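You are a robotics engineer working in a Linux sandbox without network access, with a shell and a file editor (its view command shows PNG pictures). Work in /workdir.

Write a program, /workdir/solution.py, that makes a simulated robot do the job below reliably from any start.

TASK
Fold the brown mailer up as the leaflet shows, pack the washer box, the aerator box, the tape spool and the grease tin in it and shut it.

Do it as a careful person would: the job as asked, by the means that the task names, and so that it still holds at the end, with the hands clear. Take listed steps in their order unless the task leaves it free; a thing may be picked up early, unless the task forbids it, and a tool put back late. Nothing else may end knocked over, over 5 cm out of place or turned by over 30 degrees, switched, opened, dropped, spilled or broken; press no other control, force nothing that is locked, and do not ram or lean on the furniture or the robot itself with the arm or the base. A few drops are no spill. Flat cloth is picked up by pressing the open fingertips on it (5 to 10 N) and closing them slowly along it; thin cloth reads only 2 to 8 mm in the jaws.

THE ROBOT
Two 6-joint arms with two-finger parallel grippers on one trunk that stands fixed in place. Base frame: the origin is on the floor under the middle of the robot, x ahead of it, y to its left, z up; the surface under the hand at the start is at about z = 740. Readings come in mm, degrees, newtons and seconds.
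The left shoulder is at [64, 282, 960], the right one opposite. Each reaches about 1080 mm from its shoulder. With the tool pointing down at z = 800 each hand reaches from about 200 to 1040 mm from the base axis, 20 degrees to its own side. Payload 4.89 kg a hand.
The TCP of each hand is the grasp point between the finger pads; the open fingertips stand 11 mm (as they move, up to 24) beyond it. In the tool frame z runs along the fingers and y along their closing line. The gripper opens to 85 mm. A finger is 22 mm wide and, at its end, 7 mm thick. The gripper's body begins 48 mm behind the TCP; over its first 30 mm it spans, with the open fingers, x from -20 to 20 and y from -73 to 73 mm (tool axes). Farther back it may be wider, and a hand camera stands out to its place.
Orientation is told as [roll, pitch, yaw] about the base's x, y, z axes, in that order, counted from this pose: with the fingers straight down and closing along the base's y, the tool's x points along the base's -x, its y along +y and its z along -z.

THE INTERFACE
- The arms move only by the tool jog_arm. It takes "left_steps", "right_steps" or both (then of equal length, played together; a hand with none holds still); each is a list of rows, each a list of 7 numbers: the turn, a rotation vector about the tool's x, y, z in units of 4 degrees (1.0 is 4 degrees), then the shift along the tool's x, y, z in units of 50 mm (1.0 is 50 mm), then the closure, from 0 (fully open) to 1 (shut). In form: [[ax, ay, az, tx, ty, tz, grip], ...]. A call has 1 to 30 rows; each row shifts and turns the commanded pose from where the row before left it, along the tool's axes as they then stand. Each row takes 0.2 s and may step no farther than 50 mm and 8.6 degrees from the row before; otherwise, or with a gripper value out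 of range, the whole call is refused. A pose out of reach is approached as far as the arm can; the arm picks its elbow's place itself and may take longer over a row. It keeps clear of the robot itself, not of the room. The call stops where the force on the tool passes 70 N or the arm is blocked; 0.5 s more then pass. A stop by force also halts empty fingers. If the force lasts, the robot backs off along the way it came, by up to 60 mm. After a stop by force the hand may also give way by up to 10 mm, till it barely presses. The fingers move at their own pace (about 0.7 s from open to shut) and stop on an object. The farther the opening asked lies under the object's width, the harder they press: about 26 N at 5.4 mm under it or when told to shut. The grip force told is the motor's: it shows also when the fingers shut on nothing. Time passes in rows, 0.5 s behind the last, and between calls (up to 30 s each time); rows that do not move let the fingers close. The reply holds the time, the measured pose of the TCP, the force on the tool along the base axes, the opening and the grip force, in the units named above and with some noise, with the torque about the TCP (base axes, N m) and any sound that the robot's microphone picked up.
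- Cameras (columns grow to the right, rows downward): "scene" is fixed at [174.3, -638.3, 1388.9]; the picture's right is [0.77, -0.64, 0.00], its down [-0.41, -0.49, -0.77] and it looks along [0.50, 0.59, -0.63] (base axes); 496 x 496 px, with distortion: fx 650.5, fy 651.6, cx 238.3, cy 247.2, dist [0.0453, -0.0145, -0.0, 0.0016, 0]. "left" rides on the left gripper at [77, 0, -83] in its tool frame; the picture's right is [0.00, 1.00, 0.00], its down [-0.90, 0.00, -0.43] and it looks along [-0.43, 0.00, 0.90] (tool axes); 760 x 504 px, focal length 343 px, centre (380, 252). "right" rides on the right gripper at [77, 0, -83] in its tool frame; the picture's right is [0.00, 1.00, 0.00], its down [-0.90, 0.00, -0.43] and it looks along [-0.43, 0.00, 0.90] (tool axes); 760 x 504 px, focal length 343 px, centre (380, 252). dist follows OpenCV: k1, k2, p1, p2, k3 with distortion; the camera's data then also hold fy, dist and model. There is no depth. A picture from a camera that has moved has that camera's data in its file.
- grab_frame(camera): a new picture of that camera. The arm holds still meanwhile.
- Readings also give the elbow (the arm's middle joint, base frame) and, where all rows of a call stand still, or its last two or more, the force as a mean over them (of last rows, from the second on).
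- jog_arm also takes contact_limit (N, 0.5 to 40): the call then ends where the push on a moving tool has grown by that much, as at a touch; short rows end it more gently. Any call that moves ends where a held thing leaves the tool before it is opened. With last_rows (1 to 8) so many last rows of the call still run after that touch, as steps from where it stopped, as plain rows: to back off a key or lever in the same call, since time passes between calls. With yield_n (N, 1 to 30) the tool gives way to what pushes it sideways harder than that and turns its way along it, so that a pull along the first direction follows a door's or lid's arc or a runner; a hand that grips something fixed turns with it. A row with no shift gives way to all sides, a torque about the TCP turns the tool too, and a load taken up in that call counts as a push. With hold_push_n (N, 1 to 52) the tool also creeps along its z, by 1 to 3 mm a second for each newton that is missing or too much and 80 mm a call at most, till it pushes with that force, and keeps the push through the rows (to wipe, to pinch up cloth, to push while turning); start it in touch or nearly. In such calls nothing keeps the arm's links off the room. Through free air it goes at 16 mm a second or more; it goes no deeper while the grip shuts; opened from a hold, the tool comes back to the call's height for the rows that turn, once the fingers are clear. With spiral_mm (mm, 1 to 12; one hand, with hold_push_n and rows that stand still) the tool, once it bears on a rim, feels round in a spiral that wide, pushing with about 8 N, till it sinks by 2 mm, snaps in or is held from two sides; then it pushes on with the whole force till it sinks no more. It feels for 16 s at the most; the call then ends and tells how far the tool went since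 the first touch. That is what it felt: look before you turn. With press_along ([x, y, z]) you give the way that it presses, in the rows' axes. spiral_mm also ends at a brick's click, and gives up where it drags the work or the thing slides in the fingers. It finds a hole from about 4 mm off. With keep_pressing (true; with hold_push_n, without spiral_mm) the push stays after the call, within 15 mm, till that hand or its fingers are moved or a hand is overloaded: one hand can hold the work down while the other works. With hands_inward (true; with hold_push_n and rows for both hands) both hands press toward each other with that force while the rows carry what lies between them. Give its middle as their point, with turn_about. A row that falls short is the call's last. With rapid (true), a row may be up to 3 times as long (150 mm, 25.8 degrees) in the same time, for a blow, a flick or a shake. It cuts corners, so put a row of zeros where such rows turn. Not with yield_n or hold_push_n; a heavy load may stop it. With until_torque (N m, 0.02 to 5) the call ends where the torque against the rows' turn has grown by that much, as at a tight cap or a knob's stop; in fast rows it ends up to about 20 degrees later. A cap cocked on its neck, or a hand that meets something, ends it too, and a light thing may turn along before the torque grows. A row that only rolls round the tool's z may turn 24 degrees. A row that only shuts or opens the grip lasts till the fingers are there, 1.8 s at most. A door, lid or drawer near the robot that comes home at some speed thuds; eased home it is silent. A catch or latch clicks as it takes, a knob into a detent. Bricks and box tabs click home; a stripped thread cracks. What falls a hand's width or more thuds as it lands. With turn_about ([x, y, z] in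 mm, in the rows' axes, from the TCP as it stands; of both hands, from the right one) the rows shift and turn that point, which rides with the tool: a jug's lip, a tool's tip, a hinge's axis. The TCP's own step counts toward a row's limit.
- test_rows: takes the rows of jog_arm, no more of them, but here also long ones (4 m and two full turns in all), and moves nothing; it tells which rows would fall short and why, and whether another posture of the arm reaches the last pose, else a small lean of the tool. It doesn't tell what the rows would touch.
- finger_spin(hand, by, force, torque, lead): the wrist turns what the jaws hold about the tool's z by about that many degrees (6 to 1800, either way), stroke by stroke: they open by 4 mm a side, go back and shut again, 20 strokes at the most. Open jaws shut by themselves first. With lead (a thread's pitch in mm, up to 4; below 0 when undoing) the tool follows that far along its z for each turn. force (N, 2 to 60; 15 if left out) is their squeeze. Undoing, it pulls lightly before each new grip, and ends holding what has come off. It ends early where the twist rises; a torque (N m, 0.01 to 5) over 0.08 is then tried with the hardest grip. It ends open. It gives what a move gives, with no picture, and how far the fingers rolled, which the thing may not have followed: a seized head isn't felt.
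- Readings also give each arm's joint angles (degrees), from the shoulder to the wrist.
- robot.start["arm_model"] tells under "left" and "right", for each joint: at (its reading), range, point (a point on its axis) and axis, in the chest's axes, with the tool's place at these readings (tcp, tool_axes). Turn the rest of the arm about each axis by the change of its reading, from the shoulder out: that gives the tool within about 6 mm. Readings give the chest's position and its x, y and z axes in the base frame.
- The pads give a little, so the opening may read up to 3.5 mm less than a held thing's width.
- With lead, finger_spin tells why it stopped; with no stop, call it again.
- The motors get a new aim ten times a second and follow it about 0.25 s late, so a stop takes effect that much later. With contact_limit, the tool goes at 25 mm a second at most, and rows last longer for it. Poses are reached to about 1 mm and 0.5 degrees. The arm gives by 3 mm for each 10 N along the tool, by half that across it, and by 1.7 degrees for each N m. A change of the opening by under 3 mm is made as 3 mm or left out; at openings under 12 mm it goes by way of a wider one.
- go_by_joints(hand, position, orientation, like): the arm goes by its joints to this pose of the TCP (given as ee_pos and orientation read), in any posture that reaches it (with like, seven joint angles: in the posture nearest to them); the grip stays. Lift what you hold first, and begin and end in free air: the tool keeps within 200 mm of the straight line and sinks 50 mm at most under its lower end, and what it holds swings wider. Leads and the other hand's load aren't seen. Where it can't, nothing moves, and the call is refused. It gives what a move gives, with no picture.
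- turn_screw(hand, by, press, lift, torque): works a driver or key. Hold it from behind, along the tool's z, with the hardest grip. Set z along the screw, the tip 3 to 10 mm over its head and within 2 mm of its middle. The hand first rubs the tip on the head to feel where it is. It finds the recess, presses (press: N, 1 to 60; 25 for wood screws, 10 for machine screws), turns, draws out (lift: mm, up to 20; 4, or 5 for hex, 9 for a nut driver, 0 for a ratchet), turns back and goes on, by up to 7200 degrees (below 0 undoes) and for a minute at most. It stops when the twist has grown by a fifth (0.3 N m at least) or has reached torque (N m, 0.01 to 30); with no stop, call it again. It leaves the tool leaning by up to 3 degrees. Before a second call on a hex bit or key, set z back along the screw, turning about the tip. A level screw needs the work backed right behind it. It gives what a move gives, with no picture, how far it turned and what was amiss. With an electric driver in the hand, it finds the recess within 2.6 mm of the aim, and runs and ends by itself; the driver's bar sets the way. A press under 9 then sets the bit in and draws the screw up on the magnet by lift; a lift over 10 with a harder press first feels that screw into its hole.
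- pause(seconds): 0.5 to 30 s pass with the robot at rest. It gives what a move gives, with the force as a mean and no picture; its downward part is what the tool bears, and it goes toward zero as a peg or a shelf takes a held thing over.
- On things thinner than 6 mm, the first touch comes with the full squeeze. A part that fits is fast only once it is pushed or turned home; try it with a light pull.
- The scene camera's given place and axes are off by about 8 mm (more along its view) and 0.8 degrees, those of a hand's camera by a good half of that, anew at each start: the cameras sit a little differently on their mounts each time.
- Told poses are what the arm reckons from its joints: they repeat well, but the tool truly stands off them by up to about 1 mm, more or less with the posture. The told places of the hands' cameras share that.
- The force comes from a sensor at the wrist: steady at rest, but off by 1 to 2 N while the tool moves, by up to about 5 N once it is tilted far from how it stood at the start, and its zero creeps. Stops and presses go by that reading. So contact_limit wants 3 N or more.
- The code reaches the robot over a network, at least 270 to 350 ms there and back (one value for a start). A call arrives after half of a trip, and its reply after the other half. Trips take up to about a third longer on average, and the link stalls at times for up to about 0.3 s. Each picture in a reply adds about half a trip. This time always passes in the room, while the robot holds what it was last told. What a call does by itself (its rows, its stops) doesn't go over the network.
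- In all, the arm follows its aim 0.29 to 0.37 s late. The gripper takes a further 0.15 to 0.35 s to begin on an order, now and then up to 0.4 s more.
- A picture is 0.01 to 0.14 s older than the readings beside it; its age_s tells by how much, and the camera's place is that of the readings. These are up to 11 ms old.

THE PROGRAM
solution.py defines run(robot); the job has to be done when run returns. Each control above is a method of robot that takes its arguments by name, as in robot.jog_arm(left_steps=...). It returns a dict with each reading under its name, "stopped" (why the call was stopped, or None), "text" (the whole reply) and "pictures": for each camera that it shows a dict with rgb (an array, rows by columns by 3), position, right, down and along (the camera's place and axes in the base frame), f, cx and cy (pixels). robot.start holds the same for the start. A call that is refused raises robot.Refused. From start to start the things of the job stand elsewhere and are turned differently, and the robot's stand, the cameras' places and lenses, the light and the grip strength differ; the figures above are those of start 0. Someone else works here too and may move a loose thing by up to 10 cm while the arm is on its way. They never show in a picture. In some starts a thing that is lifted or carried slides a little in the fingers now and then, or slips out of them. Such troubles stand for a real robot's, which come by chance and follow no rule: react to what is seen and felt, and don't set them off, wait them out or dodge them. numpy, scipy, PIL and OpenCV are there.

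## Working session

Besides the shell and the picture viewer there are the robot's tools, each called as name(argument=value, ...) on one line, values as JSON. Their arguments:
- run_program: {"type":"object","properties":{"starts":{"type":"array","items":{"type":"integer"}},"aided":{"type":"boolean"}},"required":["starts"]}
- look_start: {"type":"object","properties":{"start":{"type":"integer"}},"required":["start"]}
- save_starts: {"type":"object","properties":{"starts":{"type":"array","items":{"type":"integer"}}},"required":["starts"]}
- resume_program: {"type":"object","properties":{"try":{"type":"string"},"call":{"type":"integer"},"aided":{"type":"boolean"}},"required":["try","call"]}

Start 0 reads:
time: 0.0
left_ee_pos: [656.7, 302.7, 1036.4]
left_orientation: [0.0, 0.1, 0.0]
left_ft_force: [0.0, 0.0, 0.0]
left_ft_torque: [0.0, 0.0, 0.0]
left_opening: 85.1
left_finger_force: 0.1
left_joint angles: [-1.6, 15.3, 0.0, 88.1, 103.4, 90.0, -1.6]
left_elbow: [172.0, 415.9, 1370.0]
right_ee_pos: [538.4, -158.8, 1011.9]
right_orientation: [0.1, 0.0, -0.1]
right_ft_force: [0.0, 0.0, 0.0]
right_ft_torque: [0.0, 0.0, 0.0]
right_opening: 85.1
right_finger_force: 0.1
right_joint angles: [14.4, 7.7, 0.0, 101.2, 109.0, 90.0, 14.4]
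right_elbow: [114.1, -399.0, 1381.1]
chest position: [0.1, -0.2, 959.8]
chest axes: [[1.0, 0.0, 0.0], [0.0, 1.0, 0.0], [0.0, 0.0, 1.0]]
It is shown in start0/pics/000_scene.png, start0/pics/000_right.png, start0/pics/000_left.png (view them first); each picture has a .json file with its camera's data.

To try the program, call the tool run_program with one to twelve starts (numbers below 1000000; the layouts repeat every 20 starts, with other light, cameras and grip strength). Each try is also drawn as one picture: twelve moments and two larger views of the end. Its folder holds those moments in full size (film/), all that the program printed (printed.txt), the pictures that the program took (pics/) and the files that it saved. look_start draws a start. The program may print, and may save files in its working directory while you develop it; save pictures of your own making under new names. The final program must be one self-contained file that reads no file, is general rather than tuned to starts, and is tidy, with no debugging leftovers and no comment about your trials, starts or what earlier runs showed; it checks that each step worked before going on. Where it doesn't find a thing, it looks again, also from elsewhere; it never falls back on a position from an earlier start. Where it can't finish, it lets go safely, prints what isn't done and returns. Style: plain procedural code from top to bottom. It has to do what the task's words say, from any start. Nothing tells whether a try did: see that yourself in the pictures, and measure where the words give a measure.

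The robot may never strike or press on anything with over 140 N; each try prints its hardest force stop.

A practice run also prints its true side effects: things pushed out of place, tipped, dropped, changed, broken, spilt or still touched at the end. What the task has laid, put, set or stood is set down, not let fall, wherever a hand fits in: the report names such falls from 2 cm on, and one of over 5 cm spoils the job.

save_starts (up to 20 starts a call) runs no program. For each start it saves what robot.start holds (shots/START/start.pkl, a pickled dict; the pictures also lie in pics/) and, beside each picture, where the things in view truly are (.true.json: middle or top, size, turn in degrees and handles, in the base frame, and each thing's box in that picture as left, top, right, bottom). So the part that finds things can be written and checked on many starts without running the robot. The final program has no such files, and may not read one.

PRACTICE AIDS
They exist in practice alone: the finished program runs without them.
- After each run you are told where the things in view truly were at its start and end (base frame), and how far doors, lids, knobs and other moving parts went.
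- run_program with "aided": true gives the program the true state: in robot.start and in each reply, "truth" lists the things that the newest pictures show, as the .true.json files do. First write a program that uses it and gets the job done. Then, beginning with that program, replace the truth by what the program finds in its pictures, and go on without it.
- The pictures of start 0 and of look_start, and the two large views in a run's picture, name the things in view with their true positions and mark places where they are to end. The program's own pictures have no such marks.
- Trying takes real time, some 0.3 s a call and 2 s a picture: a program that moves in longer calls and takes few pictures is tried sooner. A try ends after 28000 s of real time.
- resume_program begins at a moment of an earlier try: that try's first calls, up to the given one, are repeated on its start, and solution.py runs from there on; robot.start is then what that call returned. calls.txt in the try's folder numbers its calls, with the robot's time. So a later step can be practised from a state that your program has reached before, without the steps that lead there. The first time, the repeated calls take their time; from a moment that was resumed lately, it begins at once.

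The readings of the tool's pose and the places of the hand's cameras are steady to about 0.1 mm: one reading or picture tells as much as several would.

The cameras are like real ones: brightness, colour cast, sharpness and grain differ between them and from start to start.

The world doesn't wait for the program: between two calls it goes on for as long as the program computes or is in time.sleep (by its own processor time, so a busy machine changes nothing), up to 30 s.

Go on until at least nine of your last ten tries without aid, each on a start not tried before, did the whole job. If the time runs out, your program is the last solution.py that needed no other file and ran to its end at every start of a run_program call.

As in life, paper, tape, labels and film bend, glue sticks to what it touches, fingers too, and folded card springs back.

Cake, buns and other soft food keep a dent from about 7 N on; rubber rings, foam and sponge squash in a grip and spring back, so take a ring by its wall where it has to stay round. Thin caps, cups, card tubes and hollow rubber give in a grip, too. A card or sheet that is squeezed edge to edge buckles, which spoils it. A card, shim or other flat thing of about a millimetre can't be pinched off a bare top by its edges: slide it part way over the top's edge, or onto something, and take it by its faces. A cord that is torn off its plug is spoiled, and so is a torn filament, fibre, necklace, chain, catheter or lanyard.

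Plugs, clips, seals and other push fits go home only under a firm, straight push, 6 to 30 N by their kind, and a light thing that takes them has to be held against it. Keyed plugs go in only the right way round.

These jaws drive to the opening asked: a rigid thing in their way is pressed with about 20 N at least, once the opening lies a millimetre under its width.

```bash
cd /workdir && ls -laR . | head -50 && cat start0/pics/*.json; nproc; free -g; python3 -V
```

```text
.:
total 16
drwxr-xr-x  4 agent agent 4096 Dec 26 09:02 .
drwxr-xr-x 22 root  root  4096 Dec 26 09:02 ..
drwxr-xr-x  2 agent agent 4096 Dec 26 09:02 pics
drwxr-xr-x  3 agent agent 4096 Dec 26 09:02 start0

./pics:
total 8
drwxr-xr-x 2 agent agent 4096 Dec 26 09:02 .
drwxr-xr-x 4 agent agent 4096 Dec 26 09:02 ..

./start0:
total 12
drwxr-xr-x 3 agent agent 4096 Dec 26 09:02 .
drwxr-xr-x 4 agent agent 4096 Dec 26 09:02 ..
drwxr-xr-x 2 agent agent 4096 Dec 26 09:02 pics

./start0/pics:
total 1308
drwxr-xr-x 2 agent agent   4096 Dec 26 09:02 .
drwxr-xr-x 3 agent agent   4096 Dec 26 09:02 ..
-rw-r--r-- 1 agent agent    191 Jan  1  1970 000_left.json
-rw-r--r-- 1 agent agent 474279 Jan  1  1970 000_left.png
-rw-r--r-- 1 agent agent    191 Jan  1  1970 000_right.json
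-rw-r--r-- 1 agent agent 504443 Jan  1  1970 000_right.png
-rw-r--r-- 1 agent agent    272 Jan  1  1970 000_scene.json
-rw-r--r-- 1 agent agent 335563 Jan  1  1970 000_scene.png
{"position": [579.7, 303.3, 1120.4], "right": [0.0014, 1.0, 0.0007], "down": [0.9037, -0.0016, 0.4282], "along": [0.4282, -0.0, -0.9037], "f": 342.6, "cx": 380.0, "cy": 252.0, "age_s": 0.019}{"position": [461.7, -159.2, 1095.2], "right": [0.0024, 1.0, 0.0011], "down": [0.9027, -0.0027, 0.4302], "along": [0.4302, -0.0, -0.9027], "f": 342.6, "cx": 380.0, "cy": 252.0, "age_s": 0.02}{"position": [174.3, -638.3, 1388.9], "right": [0.7667, -0.642, 0.0], "down": [-0.4071, -0.4862, -0.7732], "along": [0.4964, 0.5929, -0.6341], "f": 650.5, "cx": 238.3, "cy": 247.2, "fy": 651.6, "dist": [0.0453, -0.0145, -0.0, 0.0016, 0], "model": "radial", "age_s": 0.045}2
               total        used        free      shared  buff/cache   available
Mem:               3           0           3           0           0           3
Swap:              0           0           0
Python 3.13.15
```

View /workdir/start0/pics/000_scene.png

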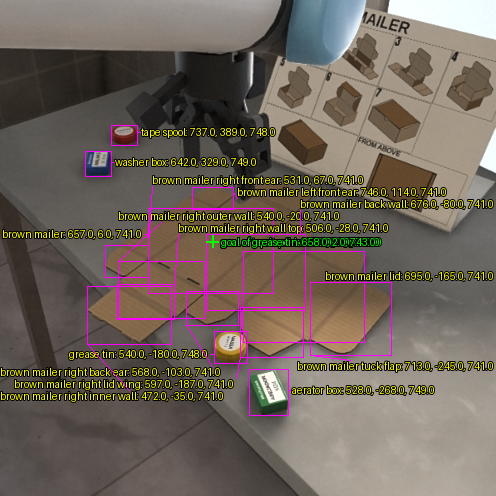

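View /workdir/start0/pics/000_right.png

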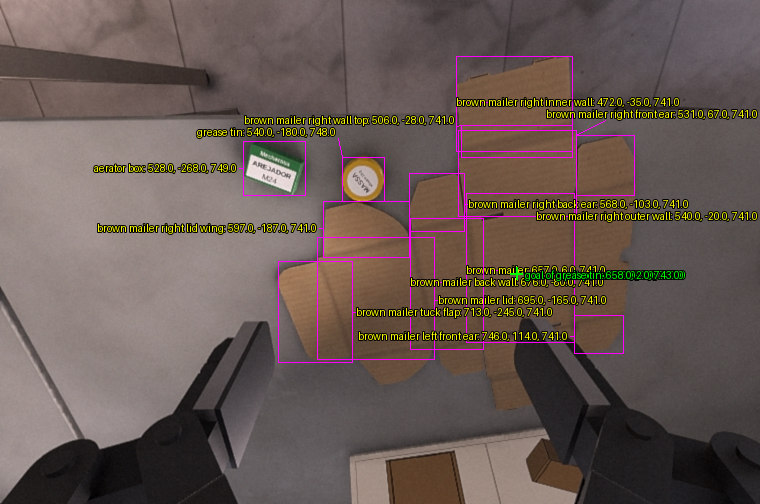

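View /workdir/start0/pics/000_left.png

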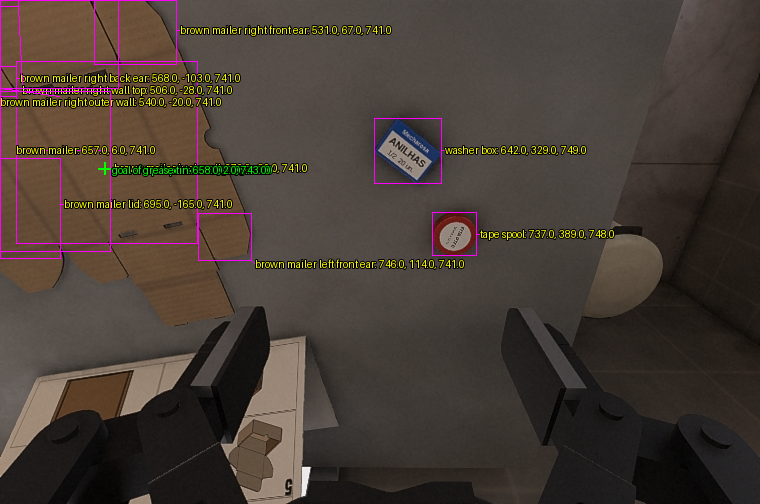

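save_starts(starts=[0,1,2,3,4,5,6,7,8,9,10,11,12,13,14,15,16,17,18,19])

```text
shots/0: start.pkl, pics/000_scene.true.json, pics/000_right.true.json, pics/000_left.true.json
shots/1: start.pkl, pics/000_scene.true.json, pics/000_right.true.json, pics/000_left.true.json
shots/2: start.pkl, pics/000_scene.true.json, pics/000_right.true.json, pics/000_left.true.json
shots/3: start.pkl, pics/000_scene.true.json, pics/000_right.true.json, pics/000_left.true.json
shots/4: start.pkl, pics/000_scene.true.json, pics/000_right.true.json, pics/000_left.true.json
shots/5: start.pkl, pics/000_scene.true.json, pics/000_right.true.json, pics/000_left.true.json
shots/6: start.pkl, pics/000_scene.true.json, pics/000_right.true.json, pics/000_left.true.json
shots/7: start.pkl, pics/000_scene.true.json, pics/000_right.true.json, pics/000_left.true.json
shots/8: start.pkl, pics/000_scene.true.json, pics/000_right.true.json, pics/000_left.true.json
shots/9: start.pkl, pics/000_scene.true.json, pics/000_right.true.json, pics/000_left.true.json
shots/10: start.pkl, pics/000_scene.true.json, pics/000_right.true.json, pics/000_left.true.json
shots/11: start.pkl, pics/000_scene.true.json, pics/000_right.true.json, pics/000_left.true.json
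shots/12: start.pkl, pics/000_scene.true.json, pics/000_right.true.json, pics/000_left.true.json
shots/13: start.pkl, pics/000_scene.true.json, pics/000_right.true.json, pics/000_left.true.json
shots/14: start.pkl, pics/000_scene.true.json, pics/000_right.true.json, pics/000_left.true.json
shots/15: start.pkl, pics/000_scene.true.json, pics/000_right.true.json, pics/000_left.true.json
shots/16: start.pkl, pics/000_scene.true.json, pics/000_right.true.json, pics/000_left.true.json
shots/17: start.pkl, pics/000_scene.true.json, pics/000_right.true.json, pics/000_left.true.json
shots/18: start.pkl, pics/000_scene.true.json, pics/000_right.true.json, pics/000_left.true.json
shots/19: start.pkl, pics/000_scene.true.json, pics/000_right.true.json, pics/000_left.true.json
```

```bash
cd /workdir && ls -R shots/0 && cat shots/0/pics/000_scene.true.json && echo && python3 -c "
import pickle,pprint
d=pickle.load(open('shots/0/start.pkl','rb'))
for k,v in d.items():
    if k=='pictures':
        for c,p in v.items(): print(c,{a:(b if a!='rgb' else b.shape) for a,b in p.items()})
    else: print(k); pprint.pprint(v,width=200)
"; pip list 2>/dev/null
```

```text
shots/0:
pics
start.pkl

shots/0/pics:
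000_left.json
000_left.png
000_left.true.json
000_right.json
000_right.png
000_right.true.json
000_scene.json
000_scene.png
000_scene.true.json
{"time_s": 0.0, "things": [{"name": "brown mailer", "centre": [657.0, 6.0, 741.0], "size": [176.0, 113.0, 3.0], "yaw": -167.0, "tilt": 0, "foot_top_z": [740.0, 743.0], "box": [148, 208, 273, 293]}, {"name": "washer box", "centre": [642.0, 329.0, 749.0], "size": [58.0, 40.0, 18.0], "yaw": 54.0, "tilt": 0, "foot_top_z": [740.0, 758.0], "box": [85, 151, 111, 176]}, {"name": "brown mailer inside", "top": [658.0, 2.0, 743.0], "size": [132.0, 86.0], "yaw": -167.0}, {"name": "aerator box", "centre": [528.0, -268.0, 749.0], "size": [50.0, 34.0, 18.0], "yaw": 67.0, "tilt": 0, "foot_top_z": [740.0, 758.0], "box": [249, 369, 288, 415]}, {"name": "tape spool", "centre": [737.0, 389.0, 748.0], "size": [50.0, 50.0, 17.0], "yaw": -20.0, "tilt": 0, "foot_top_z": [740.0, 757.0], "box": [111, 125, 137, 145]}, {"name": "grease tin", "centre": [540.0, -180.0, 748.0], "size": [42.0, 42.0, 17.0], "yaw": -142.0, "tilt": 0, "foot_top_z": [740.0, 757.0], "box": [214, 331, 247, 363]}, {"name": "brown mailer right back ear", "centre": [568.0, -103.0, 741.0], "handles": [[549.0, -103.0, 741.0]], "moves": "turns", "axis": [-0.22, 0.98, 0.0], "pivot": [593.0, -99.0, 741.0], "now": 0.0, "shut_open": [90.0, 0.0], "box": [186, 291, 238, 325]}, {"name": "brown mailer right lid wing", "centre": [597.0, -187.0, 741.0], "handles": [[577.0, -203.0, 741.0]], "moves": "turns", "axis": [-0.22, 0.98, 0.0], "pivot": [619.0, -180.0, 741.0], "now": 0.0, "shut_open": [90.0, 0.0], "box": [240, 307, 303, 357]}, {"name": "brown mailer right wall top", "centre": [506.0, -28.0, 741.0], "moves": "turns", "axis": [-0.22, 0.98, 0.0], "pivot": [509.0, -27.0, 741.0], "now": -0.0, "shut_open":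 [90.0, 0.0], "box": [117, 284, 174, 319]}, {"name": "brown mailer right outer wall", "centre": [540.0, -20.0, 741.0], "moves": "turns", "axis": [-0.22, 0.98, 0.0], "pivot": [571.0, -13.0, 741.0], "now": -0.0, "shut_open": [90.0, 0.0], "box": [118, 261, 204, 318]}, {"name": "brown mailer right inner wall", "centre": [472.0, -35.0, 741.0], "handles": [[450.0, -40.0, 741.0]], "moves": "turns", "axis": [-0.22, 0.98, 0.0], "pivot": [503.0, -28.0, 741.0], "now": -0.0, "shut_open": [90.0, 0.0], "box": [87, 286, 171, 344]}, {"name": "brown mailer lid", "centre": [695.0, -165.0, 741.0], "moves": "turns", "axis": [-0.98, -0.22, 0.0], "pivot": [683.0, -111.0, 741.0], "now": -0.0, "shut_open": [90.0, 0.0], "box": [243, 251, 364, 342]}, {"name": "brown mailer back wall", "centre": [676.0, -80.0, 741.0], "moves": "turns", "axis": [-0.98, -0.22, 0.0], "pivot": [669.0, -49.0, 741.0], "now": -0.0, "shut_open": [90.0, 0.0], "box": [206, 234, 305, 310]}, {"name": "brown mailer tuck flap", "centre": [713.0, -245.0, 741.0], "handles": [[717.0, -265.0, 741.0]], "moves": "turns", "axis": [-0.98, -0.22, 0.0], "pivot": [707.0, -218.0, 741.0], "now": -0.0, "shut_open": [90.0, 0.0], "box": [310, 282, 391, 355]}, {"name": "brown mailer right front ear", "centre": [531.0, 67.0, 741.0], "handles": [[513.0, 59.0, 741.0]], "moves": "turns", "axis": [-0.22, 0.98, 0.0], "pivot": [555.0, 74.0, 741.0], "now": -0.0, "shut_open": [90.0, 0.0], "box": [105, 245, 148, 277]}, {"name": "brown mailer left front ear", "centre": [746.0, 114.0, 741.0], "handles": [[765.0, 115.0, 741.0]], "moves": "turns", "axis": [0.22, -0.98, 0.0], "pivot": [721.0, 111.0, 741.0], "now": -0.0, "shut_open": [90.0, 0.0], "box": [192, 187, 233, 209]}]}
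stopped
None
text
('time: 0.0\n'
 'left_ee_pos: [656.7, 302.7, 1036.4]\n'
 'left_orientation: [0.0, 0.1, 0.0]\n'
 'left_ft_force: [0.0, 0.0, 0.0]\n'
 'left_ft_torque: [0.0, 0.0, 0.0]\n'
 'left_opening: 85.1\n'
 'left_finger_force: 0.1\n'
 'left_joint angles: [-1.6, 15.3, 0.0, 88.1, 103.4, 90.0, -1.6]\n'
 'left_elbow: [172.0, 415.9, 1370.0]\n'
 'right_ee_pos: [538.4, -158.8, 1011.9]\n'
 'right_orientation: [0.1, 0.0, -0.1]\n'
 'right_ft_force: [0.0, 0.0, 0.0]\n'
 'right_ft_torque: [0.0, 0.0, 0.0]\n'
 'right_opening: 85.1\n'
 'right_finger_force: 0.1\n'
 'right_joint angles: [14.4, 7.7, 0.0, 101.2, 109.0, 90.0, 14.4]\n'
 'right_elbow: [114.1, -399.0, 1381.1]\n'
 'chest position: [0.1, -0.2, 959.8]\n'
 'chest axes: [[1.0, 0.0, 0.0], [0.0, 1.0, 0.0], [0.0, 0.0, 1.0]]')
time
0.0
left_ee_pos
[656.7, 302.7, 1036.4]
left_orientation
[0.0, 0.1, 0.0]
left_ft_force
[0.0, 0.0, 0.0]
left_ft_torque
[0.0, 0.0, 0.0]
left_opening
85.1
left_finger_force
0.1
left_joint angles
[-1.6, 15.3, 0.0, 88.1, 103.4, 90.0, -1.6]
left_elbow
[172.0, 415.9, 1370.0]
right_ee_pos
[538.4, -158.8, 1011.9]
right_orientation
[0.1, 0.0, -0.1]
right_ft_force
[0.0, 0.0, 0.0]
right_ft_torque
[0.0, 0.0, 0.0]
right_opening
85.1
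right_finger_force
0.1
right_joint angles
[14.4, 7.7, 0.0, 101.2, 109.0, 90.0, 14.4]
right_elbow
[114.1, -399.0, 1381.1]
chest position
[0.1, -0.2, 959.8]
chest axes
[[1.0, 0.0, 0.0], [0.0, 1.0, 0.0], [0.0, 0.0, 1.0]]
scene {'position': array([ 174.3, -638.3, 1388.9]), 'right': array([ 0.7667, -0.642 ,  0.    ]), 'down': array([-0.4071, -0.4862, -0.7732]), 'along': array([ 0.4964,  0.5929, -0.6341]), 'f': 650.5, 'cx': 238.3, 'cy': 247.2, 'fy': 651.6, 'dist': array([ 0.0453, -0.0145, -0.    ,  0.0016,  0.    ]), 'model': 'radial', 'age_s': 0.045, 'rgb': (496, 496, 3)}
right {'position': array([ 461.7, -159.2, 1095.2]), 'right': array([0.0024, 1.    , 0.0011]), 'down': array([ 0.9027, -0.0027,  0.4302]), 'along': array([ 0.4302, -0.    , -0.9027]), 'f': 342.6, 'cx': 380.0, 'cy': 252.0, 'age_s': 0.02, 'rgb': (504, 760, 3)}
left {'position': array([ 579.7,  303.3, 1120.4]), 'right': array([1.4e-03, 1.0e+00, 7.0e-04]), 'down': array([ 0.9037, -0.0016,  0.4282]), 'along': array([ 0.4282, -0.    , -0.9037]), 'f': 342.6, 'cx': 380.0, 'cy': 252.0, 'age_s': 0.019, 'rgb': (504, 760, 3)}
arm_model
{'left': {'at': [-1.61, 15.3, 0.0, 88.14, 103.38, 90.02, -1.65],
          'axis': [[0.0, 0.0, -1.0], [-0.0281, 0.9996, 0.0], [0.0, 0.0, 0.0], [-0.0281, 0.9996, 0.0], [0.0281, -0.9996, 0.0], [0.9996, 0.0281, -0.0011], [0.0011, -0.0003, 1.0]],
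          'point': [[60.0, 420.0, 0.0], [63.9, 282.1, 0.0], [63.9, 282.1, 0.0], [172.3, 416.2, 409.9], [553.4, 426.9, 318.8], [557.0, 299.9, 318.8], [656.8, 302.8, 218.7]],
          'range': [[-170.0, 170.0], [-95.0, 112.0], [0.0, 0.0], [2.0, 164.0], [-66.0, 273.0], [-170.0, 170.0], [-175.0, 175.0]],
          'slides': [False, False, False, False, False, False, False],
          'tcp': [656.7, 302.8, 76.7],
          'tool_axes': [[-1.0, 0.0006, 0.0011], [0.0006, 1.0, 0.0003], [-0.0011, 0.0003, -1.0]]},
 'right': {'at': [14.36, 7.74, 0.0, 101.21, 109.01, 89.96, 14.44],
           'axis': [[0.0, 0.0, 1.0], [-0.2481, 0.9687, 0.0], [0.0, 0.0, 0.0], [-0.2481, 0.9687, 0.0], [0.2481, -0.9687, 0.0], [-0.9687, -0.2481, -0.0011], [0.0009, 0.001, -1.0]],
           'point': [[60.0, -420.0, 0.0], [25.8, -286.3, 0.0], [25.8, -286.3, 0.0], [113.7, -399.0, 421.1], [472.9, -307.0, 293.8], [441.4, -184.0, 293.8], [538.4, -159.1, 193.9]],
           'range': [[-170.0, 170.0], [-95.0, 112.0], [0.0, 0.0], [2.0, 164.0], [-66.0, 273.0], [-170.0, 170.0], [-175.0, 175.0]],
           'slides': [False, False, False, False, False, False, False],
           'tcp': [538.5, -159.0, 51.9],
           'tool_axes': [[-1.0, 0.0014, -0.0009], [0.0014, 1.0, 0.001], [0.0009, 0.001, -1.0]]}}
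```

```bash
cd /workdir && python3 -c "
import json,pickle,glob
for s in range(20):
    th={}
    for c in ['scene','right','left']:
        for t in json.load(open(f'shots/{s}/pics/000_{c}.true.json'))['things']: th[t['name']]=t
    d=pickle.load(open(f'shots/{s}/start.pkl','rb'))
    m=th['brown mailer']
    print(s,'mailer',m['centre'],m['size'],m['yaw'],'inside',th.get('brown mailer inside',{}).get('size'), 'L',d['left_ee_pos'],'R',d['right_ee_pos'], d['chest position'])
    print('    ',[(n,t['centre'],t['size'],t['yaw']) for n,t in th.items() if not n.startswith('brown')])
"; python3 -c "
import numpy,scipy,cv2,PIL;print(numpy.__version__,scipy.__version__,cv2.__version__,PIL.__version__)"; python3 -c "import matplotlib" ; python3 -c "import mujoco"; which gcc g++
```

```text
0 mailer [657.0, 6.0, 741.0] [176.0, 113.0, 3.0] -167.0 inside [132.0, 86.0] L [656.7, 302.7, 1036.4] R [538.4, -158.8, 1011.9] [0.1, -0.2, 959.8]
     [('washer box', [642.0, 329.0, 749.0], [58.0, 40.0, 18.0], 54.0), ('aerator box', [528.0, -268.0, 749.0], [50.0, 34.0, 18.0], 67.0), ('tape spool', [737.0, 389.0, 748.0], [50.0, 50.0, 17.0], -20.0), ('grease tin', [540.0, -180.0, 748.0], [42.0, 42.0, 17.0], -142.0)]
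1 mailer [659.0, -92.0, 741.0] [176.0, 113.0, 3.0] -46.0 inside [132.0, 86.0] L [543.8, 137.1, 1005.0] R [617.0, -241.2, 1068.5] [0.0, 0.0, 960.2]
     [('washer box', [672.0, 330.0, 749.0], [58.0, 40.0, 18.0], 125.0), ('aerator box', [563.0, -309.0, 749.0], [50.0, 34.0, 18.0], -151.0), ('tape spool', [826.0, 315.0, 748.0], [50.0, 50.0, 17.0], -116.0), ('grease tin', [735.0, -338.0, 748.0], [42.0, 42.0, 17.0], 155.0)]
2 mailer [721.0, 132.0, 741.0] [176.0, 113.0, 3.0] -14.0 inside [132.0, 86.0] L [641.4, 362.9, 1050.8] R [575.7, -152.2, 1000.2] [0.1, -0.0, 960.1]
     [('washer box', [584.0, 259.0, 749.0], [58.0, 40.0, 18.0], 75.0), ('aerator box', [617.0, -88.0, 749.0], [50.0, 34.0, 18.0], -120.0), ('tape spool', [929.0, 355.0, 748.0], [50.0, 50.0, 17.0], 174.0), ('grease tin', [664.0, -362.0, 748.0], [42.0, 42.0, 17.0], -175.0)]
3 mailer [641.0, 78.0, 741.0] [176.0, 113.0, 3.0] -102.0 inside [132.0, 86.0] L [641.7, 283.8, 1023.0] R [657.3, -269.0, 1080.3] [-0.2, -0.0, 959.9]
     [('washer box', [686.0, 454.0, 749.0], [58.0, 40.0, 18.0], 126.0), ('aerator box', [596.0, -211.0, 749.0], [50.0, 34.0, 18.0], -140.0), ('tape spool', [823.0, 238.0, 748.0], [50.0, 50.0, 17.0], -137.0), ('grease tin', [699.0, -226.0, 748.0], [42.0, 42.0, 17.0], -153.0)]
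4 mailer [561.0, 174.0, 741.0] [176.0, 113.0, 3.0] -91.0 inside [132.0, 86.0] L [525.1, 364.8, 1039.2] R [557.9, -56.7, 1023.3] [-0.2, -0.0, 960.3]
     [('washer box', [641.0, 497.0, 749.0], [58.0, 40.0, 18.0], -82.0), ('aerator box', [718.0, -67.0, 749.0], [50.0, 34.0, 18.0], -122.0), ('tape spool', [511.0, 486.0, 748.0], [50.0, 50.0, 17.0], -26.0), ('grease tin', [473.0, -174.0, 748.0], [42.0, 42.0, 17.0], -24.0)]
5 mailer [505.0, 31.0, 741.0] [176.0, 113.0, 3.0] -59.0 inside [132.0, 86.0] L [675.2, 360.5, 1004.4] R [654.8, -176.5, 1004.3] [-0.2, -0.0, 959.9]
     [('washer box', [501.0, 369.0, 749.0], [58.0, 40.0, 18.0], -126.0), ('aerator box', [718.0, -110.0, 749.0], [50.0, 34.0, 18.0], 146.0), ('tape spool', [677.0, 360.0, 748.0], [50.0, 50.0, 17.0], -164.0), ('grease tin', [663.0, -360.0, 748.0], [42.0, 42.0, 17.0], 49.0)]
6 mailer [542.0, 30.0, 741.0] [176.0, 113.0, 3.0] 125.0 inside [132.0, 86.0] L [555.1, 287.1, 1036.7] R [562.8, -235.0, 1000.3] [-0.1, 0.0, 960.0]
     [('washer box', [525.0, 336.0, 749.0], [58.0, 40.0, 18.0], 104.0), ('aerator box', [424.0, -352.0, 749.0], [50.0, 34.0, 18.0], -123.0), ('tape spool', [399.0, 278.0, 748.0], [50.0, 50.0, 17.0], -19.0), ('grease tin', [591.0, -259.0, 748.0], [42.0, 42.0, 17.0], -134.0)]
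7 mailer [738.0, 195.0, 741.0] [176.0, 113.0, 3.0] 45.0 inside [132.0, 86.0] L [592.4, 525.1, 1020.0] R [551.1, -99.6, 983.3] [-0.0, 0.1, 960.1]
     [('washer box', [648.0, 547.0, 749.0], [58.0, 40.0, 18.0], 127.0), ('aerator box', [798.0, -259.0, 749.0], [50.0, 34.0, 18.0], 28.0), ('tape spool', [878.0, 454.0, 748.0], [50.0, 50.0, 17.0], 77.0), ('grease tin', [690.0, -76.0, 748.0], [42.0, 42.0, 17.0], -41.0)]
8 mailer [531.0, -25.0, 741.0] [176.0, 113.0, 3.0] -45.0 inside [132.0, 86.0] L [565.6, 318.7, 998.6] R [642.5, -275.3, 1077.2] [0.1, 0.0, 960.0]
     [('washer box', [596.0, 263.0, 749.0], [58.0, 40.0, 18.0], 40.0), ('aerator box', [522.0, -269.0, 749.0], [50.0, 34.0, 18.0], -148.0), ('tape spool', [518.0, 362.0, 748.0], [50.0, 50.0, 17.0], -90.0), ('grease tin', [458.0, -202.0, 748.0], [42.0, 42.0, 17.0], -99.0)]
9 mailer [591.0, -40.0, 741.0] [176.0, 113.0, 3.0] 137.0 inside [132.0, 86.0] L [659.1, 267.1, 975.5] R [674.8, -377.3, 973.5] [-0.1, 0.2, 959.9]
     [('washer box', [819.0, 291.0, 749.0], [58.0, 40.0, 18.0], 125.0), ('aerator box', [606.0, -364.0, 749.0], [50.0, 34.0, 18.0], 170.0), ('tape spool', [612.0, 286.0, 748.0], [50.0, 50.0, 17.0], 177.0), ('grease tin', [786.0, -233.0, 748.0], [42.0, 42.0, 17.0], -93.0)]
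10 mailer [620.0, 70.0, 741.0] [176.0, 113.0, 3.0] -144.0 inside [132.0, 86.0] L [661.4, 334.5, 1034.7] R [532.4, -175.3, 1078.5] [0.1, 0.1, 960.0]
     [('washer box', [549.0, 328.0, 749.0], [58.0, 40.0, 18.0], -30.0), ('aerator box', [718.0, -254.0, 749.0], [50.0, 34.0, 18.0], 150.0), ('tape spool', [629.0, 294.0, 748.0], [50.0, 50.0, 17.0], -91.0), ('grease tin', [626.0, -455.0, 748.0], [42.0, 42.0, 17.0], -115.0)]
11 mailer [555.0, -45.0, 741.0] [176.0, 113.0, 3.0] -95.0 inside [132.0, 86.0] L [536.6, 162.8, 1048.0] R [627.7, -374.6, 1079.4] [0.1, -0.1, 960.0]
     [('washer box', [467.0, 215.0, 749.0], [58.0, 40.0, 18.0], 33.0), ('aerator box', [567.0, -407.0, 749.0], [50.0, 34.0, 18.0], -43.0), ('tape spool', [725.0, 304.0, 748.0], [50.0, 50.0, 17.0], 73.0), ('grease tin', [737.0, -257.0, 748.0], [42.0, 42.0, 17.0], -108.0)]
12 mailer [504.0, 53.0, 741.0] [176.0, 113.0, 3.0] -102.0 inside [132.0, 86.0] L [547.7, 308.2, 988.9] R [549.6, -110.0, 1032.8] [-0.1, -0.1, 960.1]
     [('washer box', [623.0, 362.0, 749.0], [58.0, 40.0, 18.0], -78.0), ('aerator box', [555.0, -181.0, 749.0], [50.0, 34.0, 18.0], -151.0), ('tape spool', [444.0, 403.0, 748.0], [50.0, 50.0, 17.0], -138.0), ('grease tin', [673.0, -170.0, 748.0], [42.0, 42.0, 17.0], -132.0)]
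13 mailer [619.0, -80.0, 741.0] [176.0, 113.0, 3.0] -70.0 inside [132.0, 86.0] L [670.9, 169.2, 1008.2] R [630.3, -344.7, 1050.1] [0.1, 0.1, 960.0]
     [('washer box', [900.0, 286.0, 749.0], [58.0, 40.0, 18.0], -46.0), ('aerator box', [514.0, -317.0, 749.0], [50.0, 34.0, 18.0], -61.0), ('tape spool', [577.0, 262.0, 748.0], [50.0, 50.0, 17.0], -175.0), ('grease tin', [487.0, -392.0, 748.0], [42.0, 42.0, 17.0], -83.0)]
14 mailer [521.0, 36.0, 741.0] [176.0, 113.0, 3.0] -84.0 inside [132.0, 86.0] L [667.7, 385.1, 1067.6] R [529.5, -184.3, 1060.1] [-0.1, 0.1, 960.1]
     [('washer box', [528.0, 307.0, 749.0], [58.0, 40.0, 18.0], -152.0), ('aerator box', [674.0, -140.0, 749.0], [50.0, 34.0, 18.0], -18.0), ('tape spool', [753.0, 242.0, 748.0], [50.0, 50.0, 17.0], -133.0), ('grease tin', [483.0, -329.0, 748.0], [42.0, 42.0, 17.0], -41.0)]
15 mailer [716.0, -15.0, 741.0] [176.0, 113.0, 3.0] -144.0 inside [132.0, 86.0] L [576.3, 245.0, 1012.5] R [618.2, -244.0, 1043.4] [-0.1, -0.1, 960.2]
     [('washer box', [745.0, 321.0, 749.0], [58.0, 40.0, 18.0], -25.0), ('aerator box', [531.0, -377.0, 749.0], [50.0, 34.0, 18.0], -100.0), ('tape spool', [486.0, 167.0, 748.0], [50.0, 50.0, 17.0], 0.0), ('grease tin', [547.0, -254.0, 748.0], [42.0, 42.0, 17.0], -137.0)]
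16 mailer [566.0, 129.0, 741.0] [176.0, 113.0, 3.0] 58.0 inside [132.0, 86.0] L [523.0, 345.5, 1060.9] R [590.1, -151.5, 1067.7] [0.1, 0.1, 959.8]
     [('washer box', [446.0, 424.0, 749.0], [58.0, 40.0, 18.0], 69.0), ('aerator box', [649.0, -339.0, 749.0], [50.0, 34.0, 18.0], 87.0), ('tape spool', [767.0, 264.0, 748.0], [50.0, 50.0, 17.0], -29.0), ('grease tin', [675.0, -64.0, 748.0], [42.0, 42.0, 17.0], 107.0)]
17 mailer [554.0, -9.0, 741.0] [176.0, 113.0, 3.0] 160.0 inside [132.0, 86.0] L [583.8, 143.5, 1012.8] R [579.1, -353.0, 975.2] [-0.1, 0.2, 959.9]
     [('washer box', [394.0, 188.0, 749.0], [58.0, 40.0, 18.0], 180.0), ('aerator box', [660.0, -338.0, 749.0], [50.0, 34.0, 18.0], 22.0), ('tape spool', [616.0, 231.0, 748.0], [50.0, 50.0, 17.0], 29.0), ('grease tin', [489.0, -368.0, 748.0], [42.0, 42.0, 17.0], -82.0)]
18 mailer [599.0, -7.0, 741.0] [176.0, 113.0, 3.0] -19.0 inside [132.0, 86.0] L [612.2, 306.6, 974.8] R [652.0, -353.4, 995.4] [0.1, -0.0, 959.7]
     [('washer box', [461.0, 253.0, 749.0], [58.0, 40.0, 18.0], -115.0), ('aerator box', [683.0, -255.0, 749.0], [50.0, 34.0, 18.0], 127.0), ('tape spool', [577.0, 407.0, 748.0], [50.0, 50.0, 17.0], 152.0), ('grease tin', [516.0, -382.0, 748.0], [42.0, 42.0, 17.0], -56.0)]
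19 mailer [674.0, 83.0, 741.0] [176.0, 113.0, 3.0] 96.0 inside [132.0, 86.0] L [660.0, 394.9, 1011.1] R [615.3, -150.7, 1020.5] [-0.1, -0.1, 960.0]
     [('washer box', [577.0, 338.0, 749.0], [58.0, 40.0, 18.0], -124.0), ('aerator box', [570.0, -112.0, 749.0], [50.0, 34.0, 18.0], 66.0), ('tape spool', [607.0, 450.0, 748.0], [50.0, 50.0, 17.0], 45.0), ('grease tin', [678.0, -216.0, 748.0], [42.0, 42.0, 17.0], -86.0)]
2.3.5 1.16.1 4.12.0 12.3.0Traceback (most recent call last):
  File "<string>", line 1, in <module>
    import matplotlib
ModuleNotFoundError: No module named 'matplotlib'
which: no gcc in (/usr/local/sbin:/usr/local/bin:/usr/sbin:/usr/bin:/sbin:/bin)
which: no g++ in (/usr/local/sbin:/usr/local/bin:/usr/sbin:/usr/bin:/sbin:/bin)
```

```bash
cd /workdir && mkdir -p v && python3 -c "
import pickle,numpy as np
from PIL import Image
ims=[]
for s in range(20):
    d=pickle.load(open(f'shots/{s}/start.pkl','rb'))
    ims.append(np.array(Image.fromarray(d['pictures']['scene']['rgb']).resize((400,400))))
Image.fromarray(np.vstack([np.hstack(ims[i*5:i*5+5]) for i in range(4)])).save('v/scenes.png')
"
```

```text
(no output)
```

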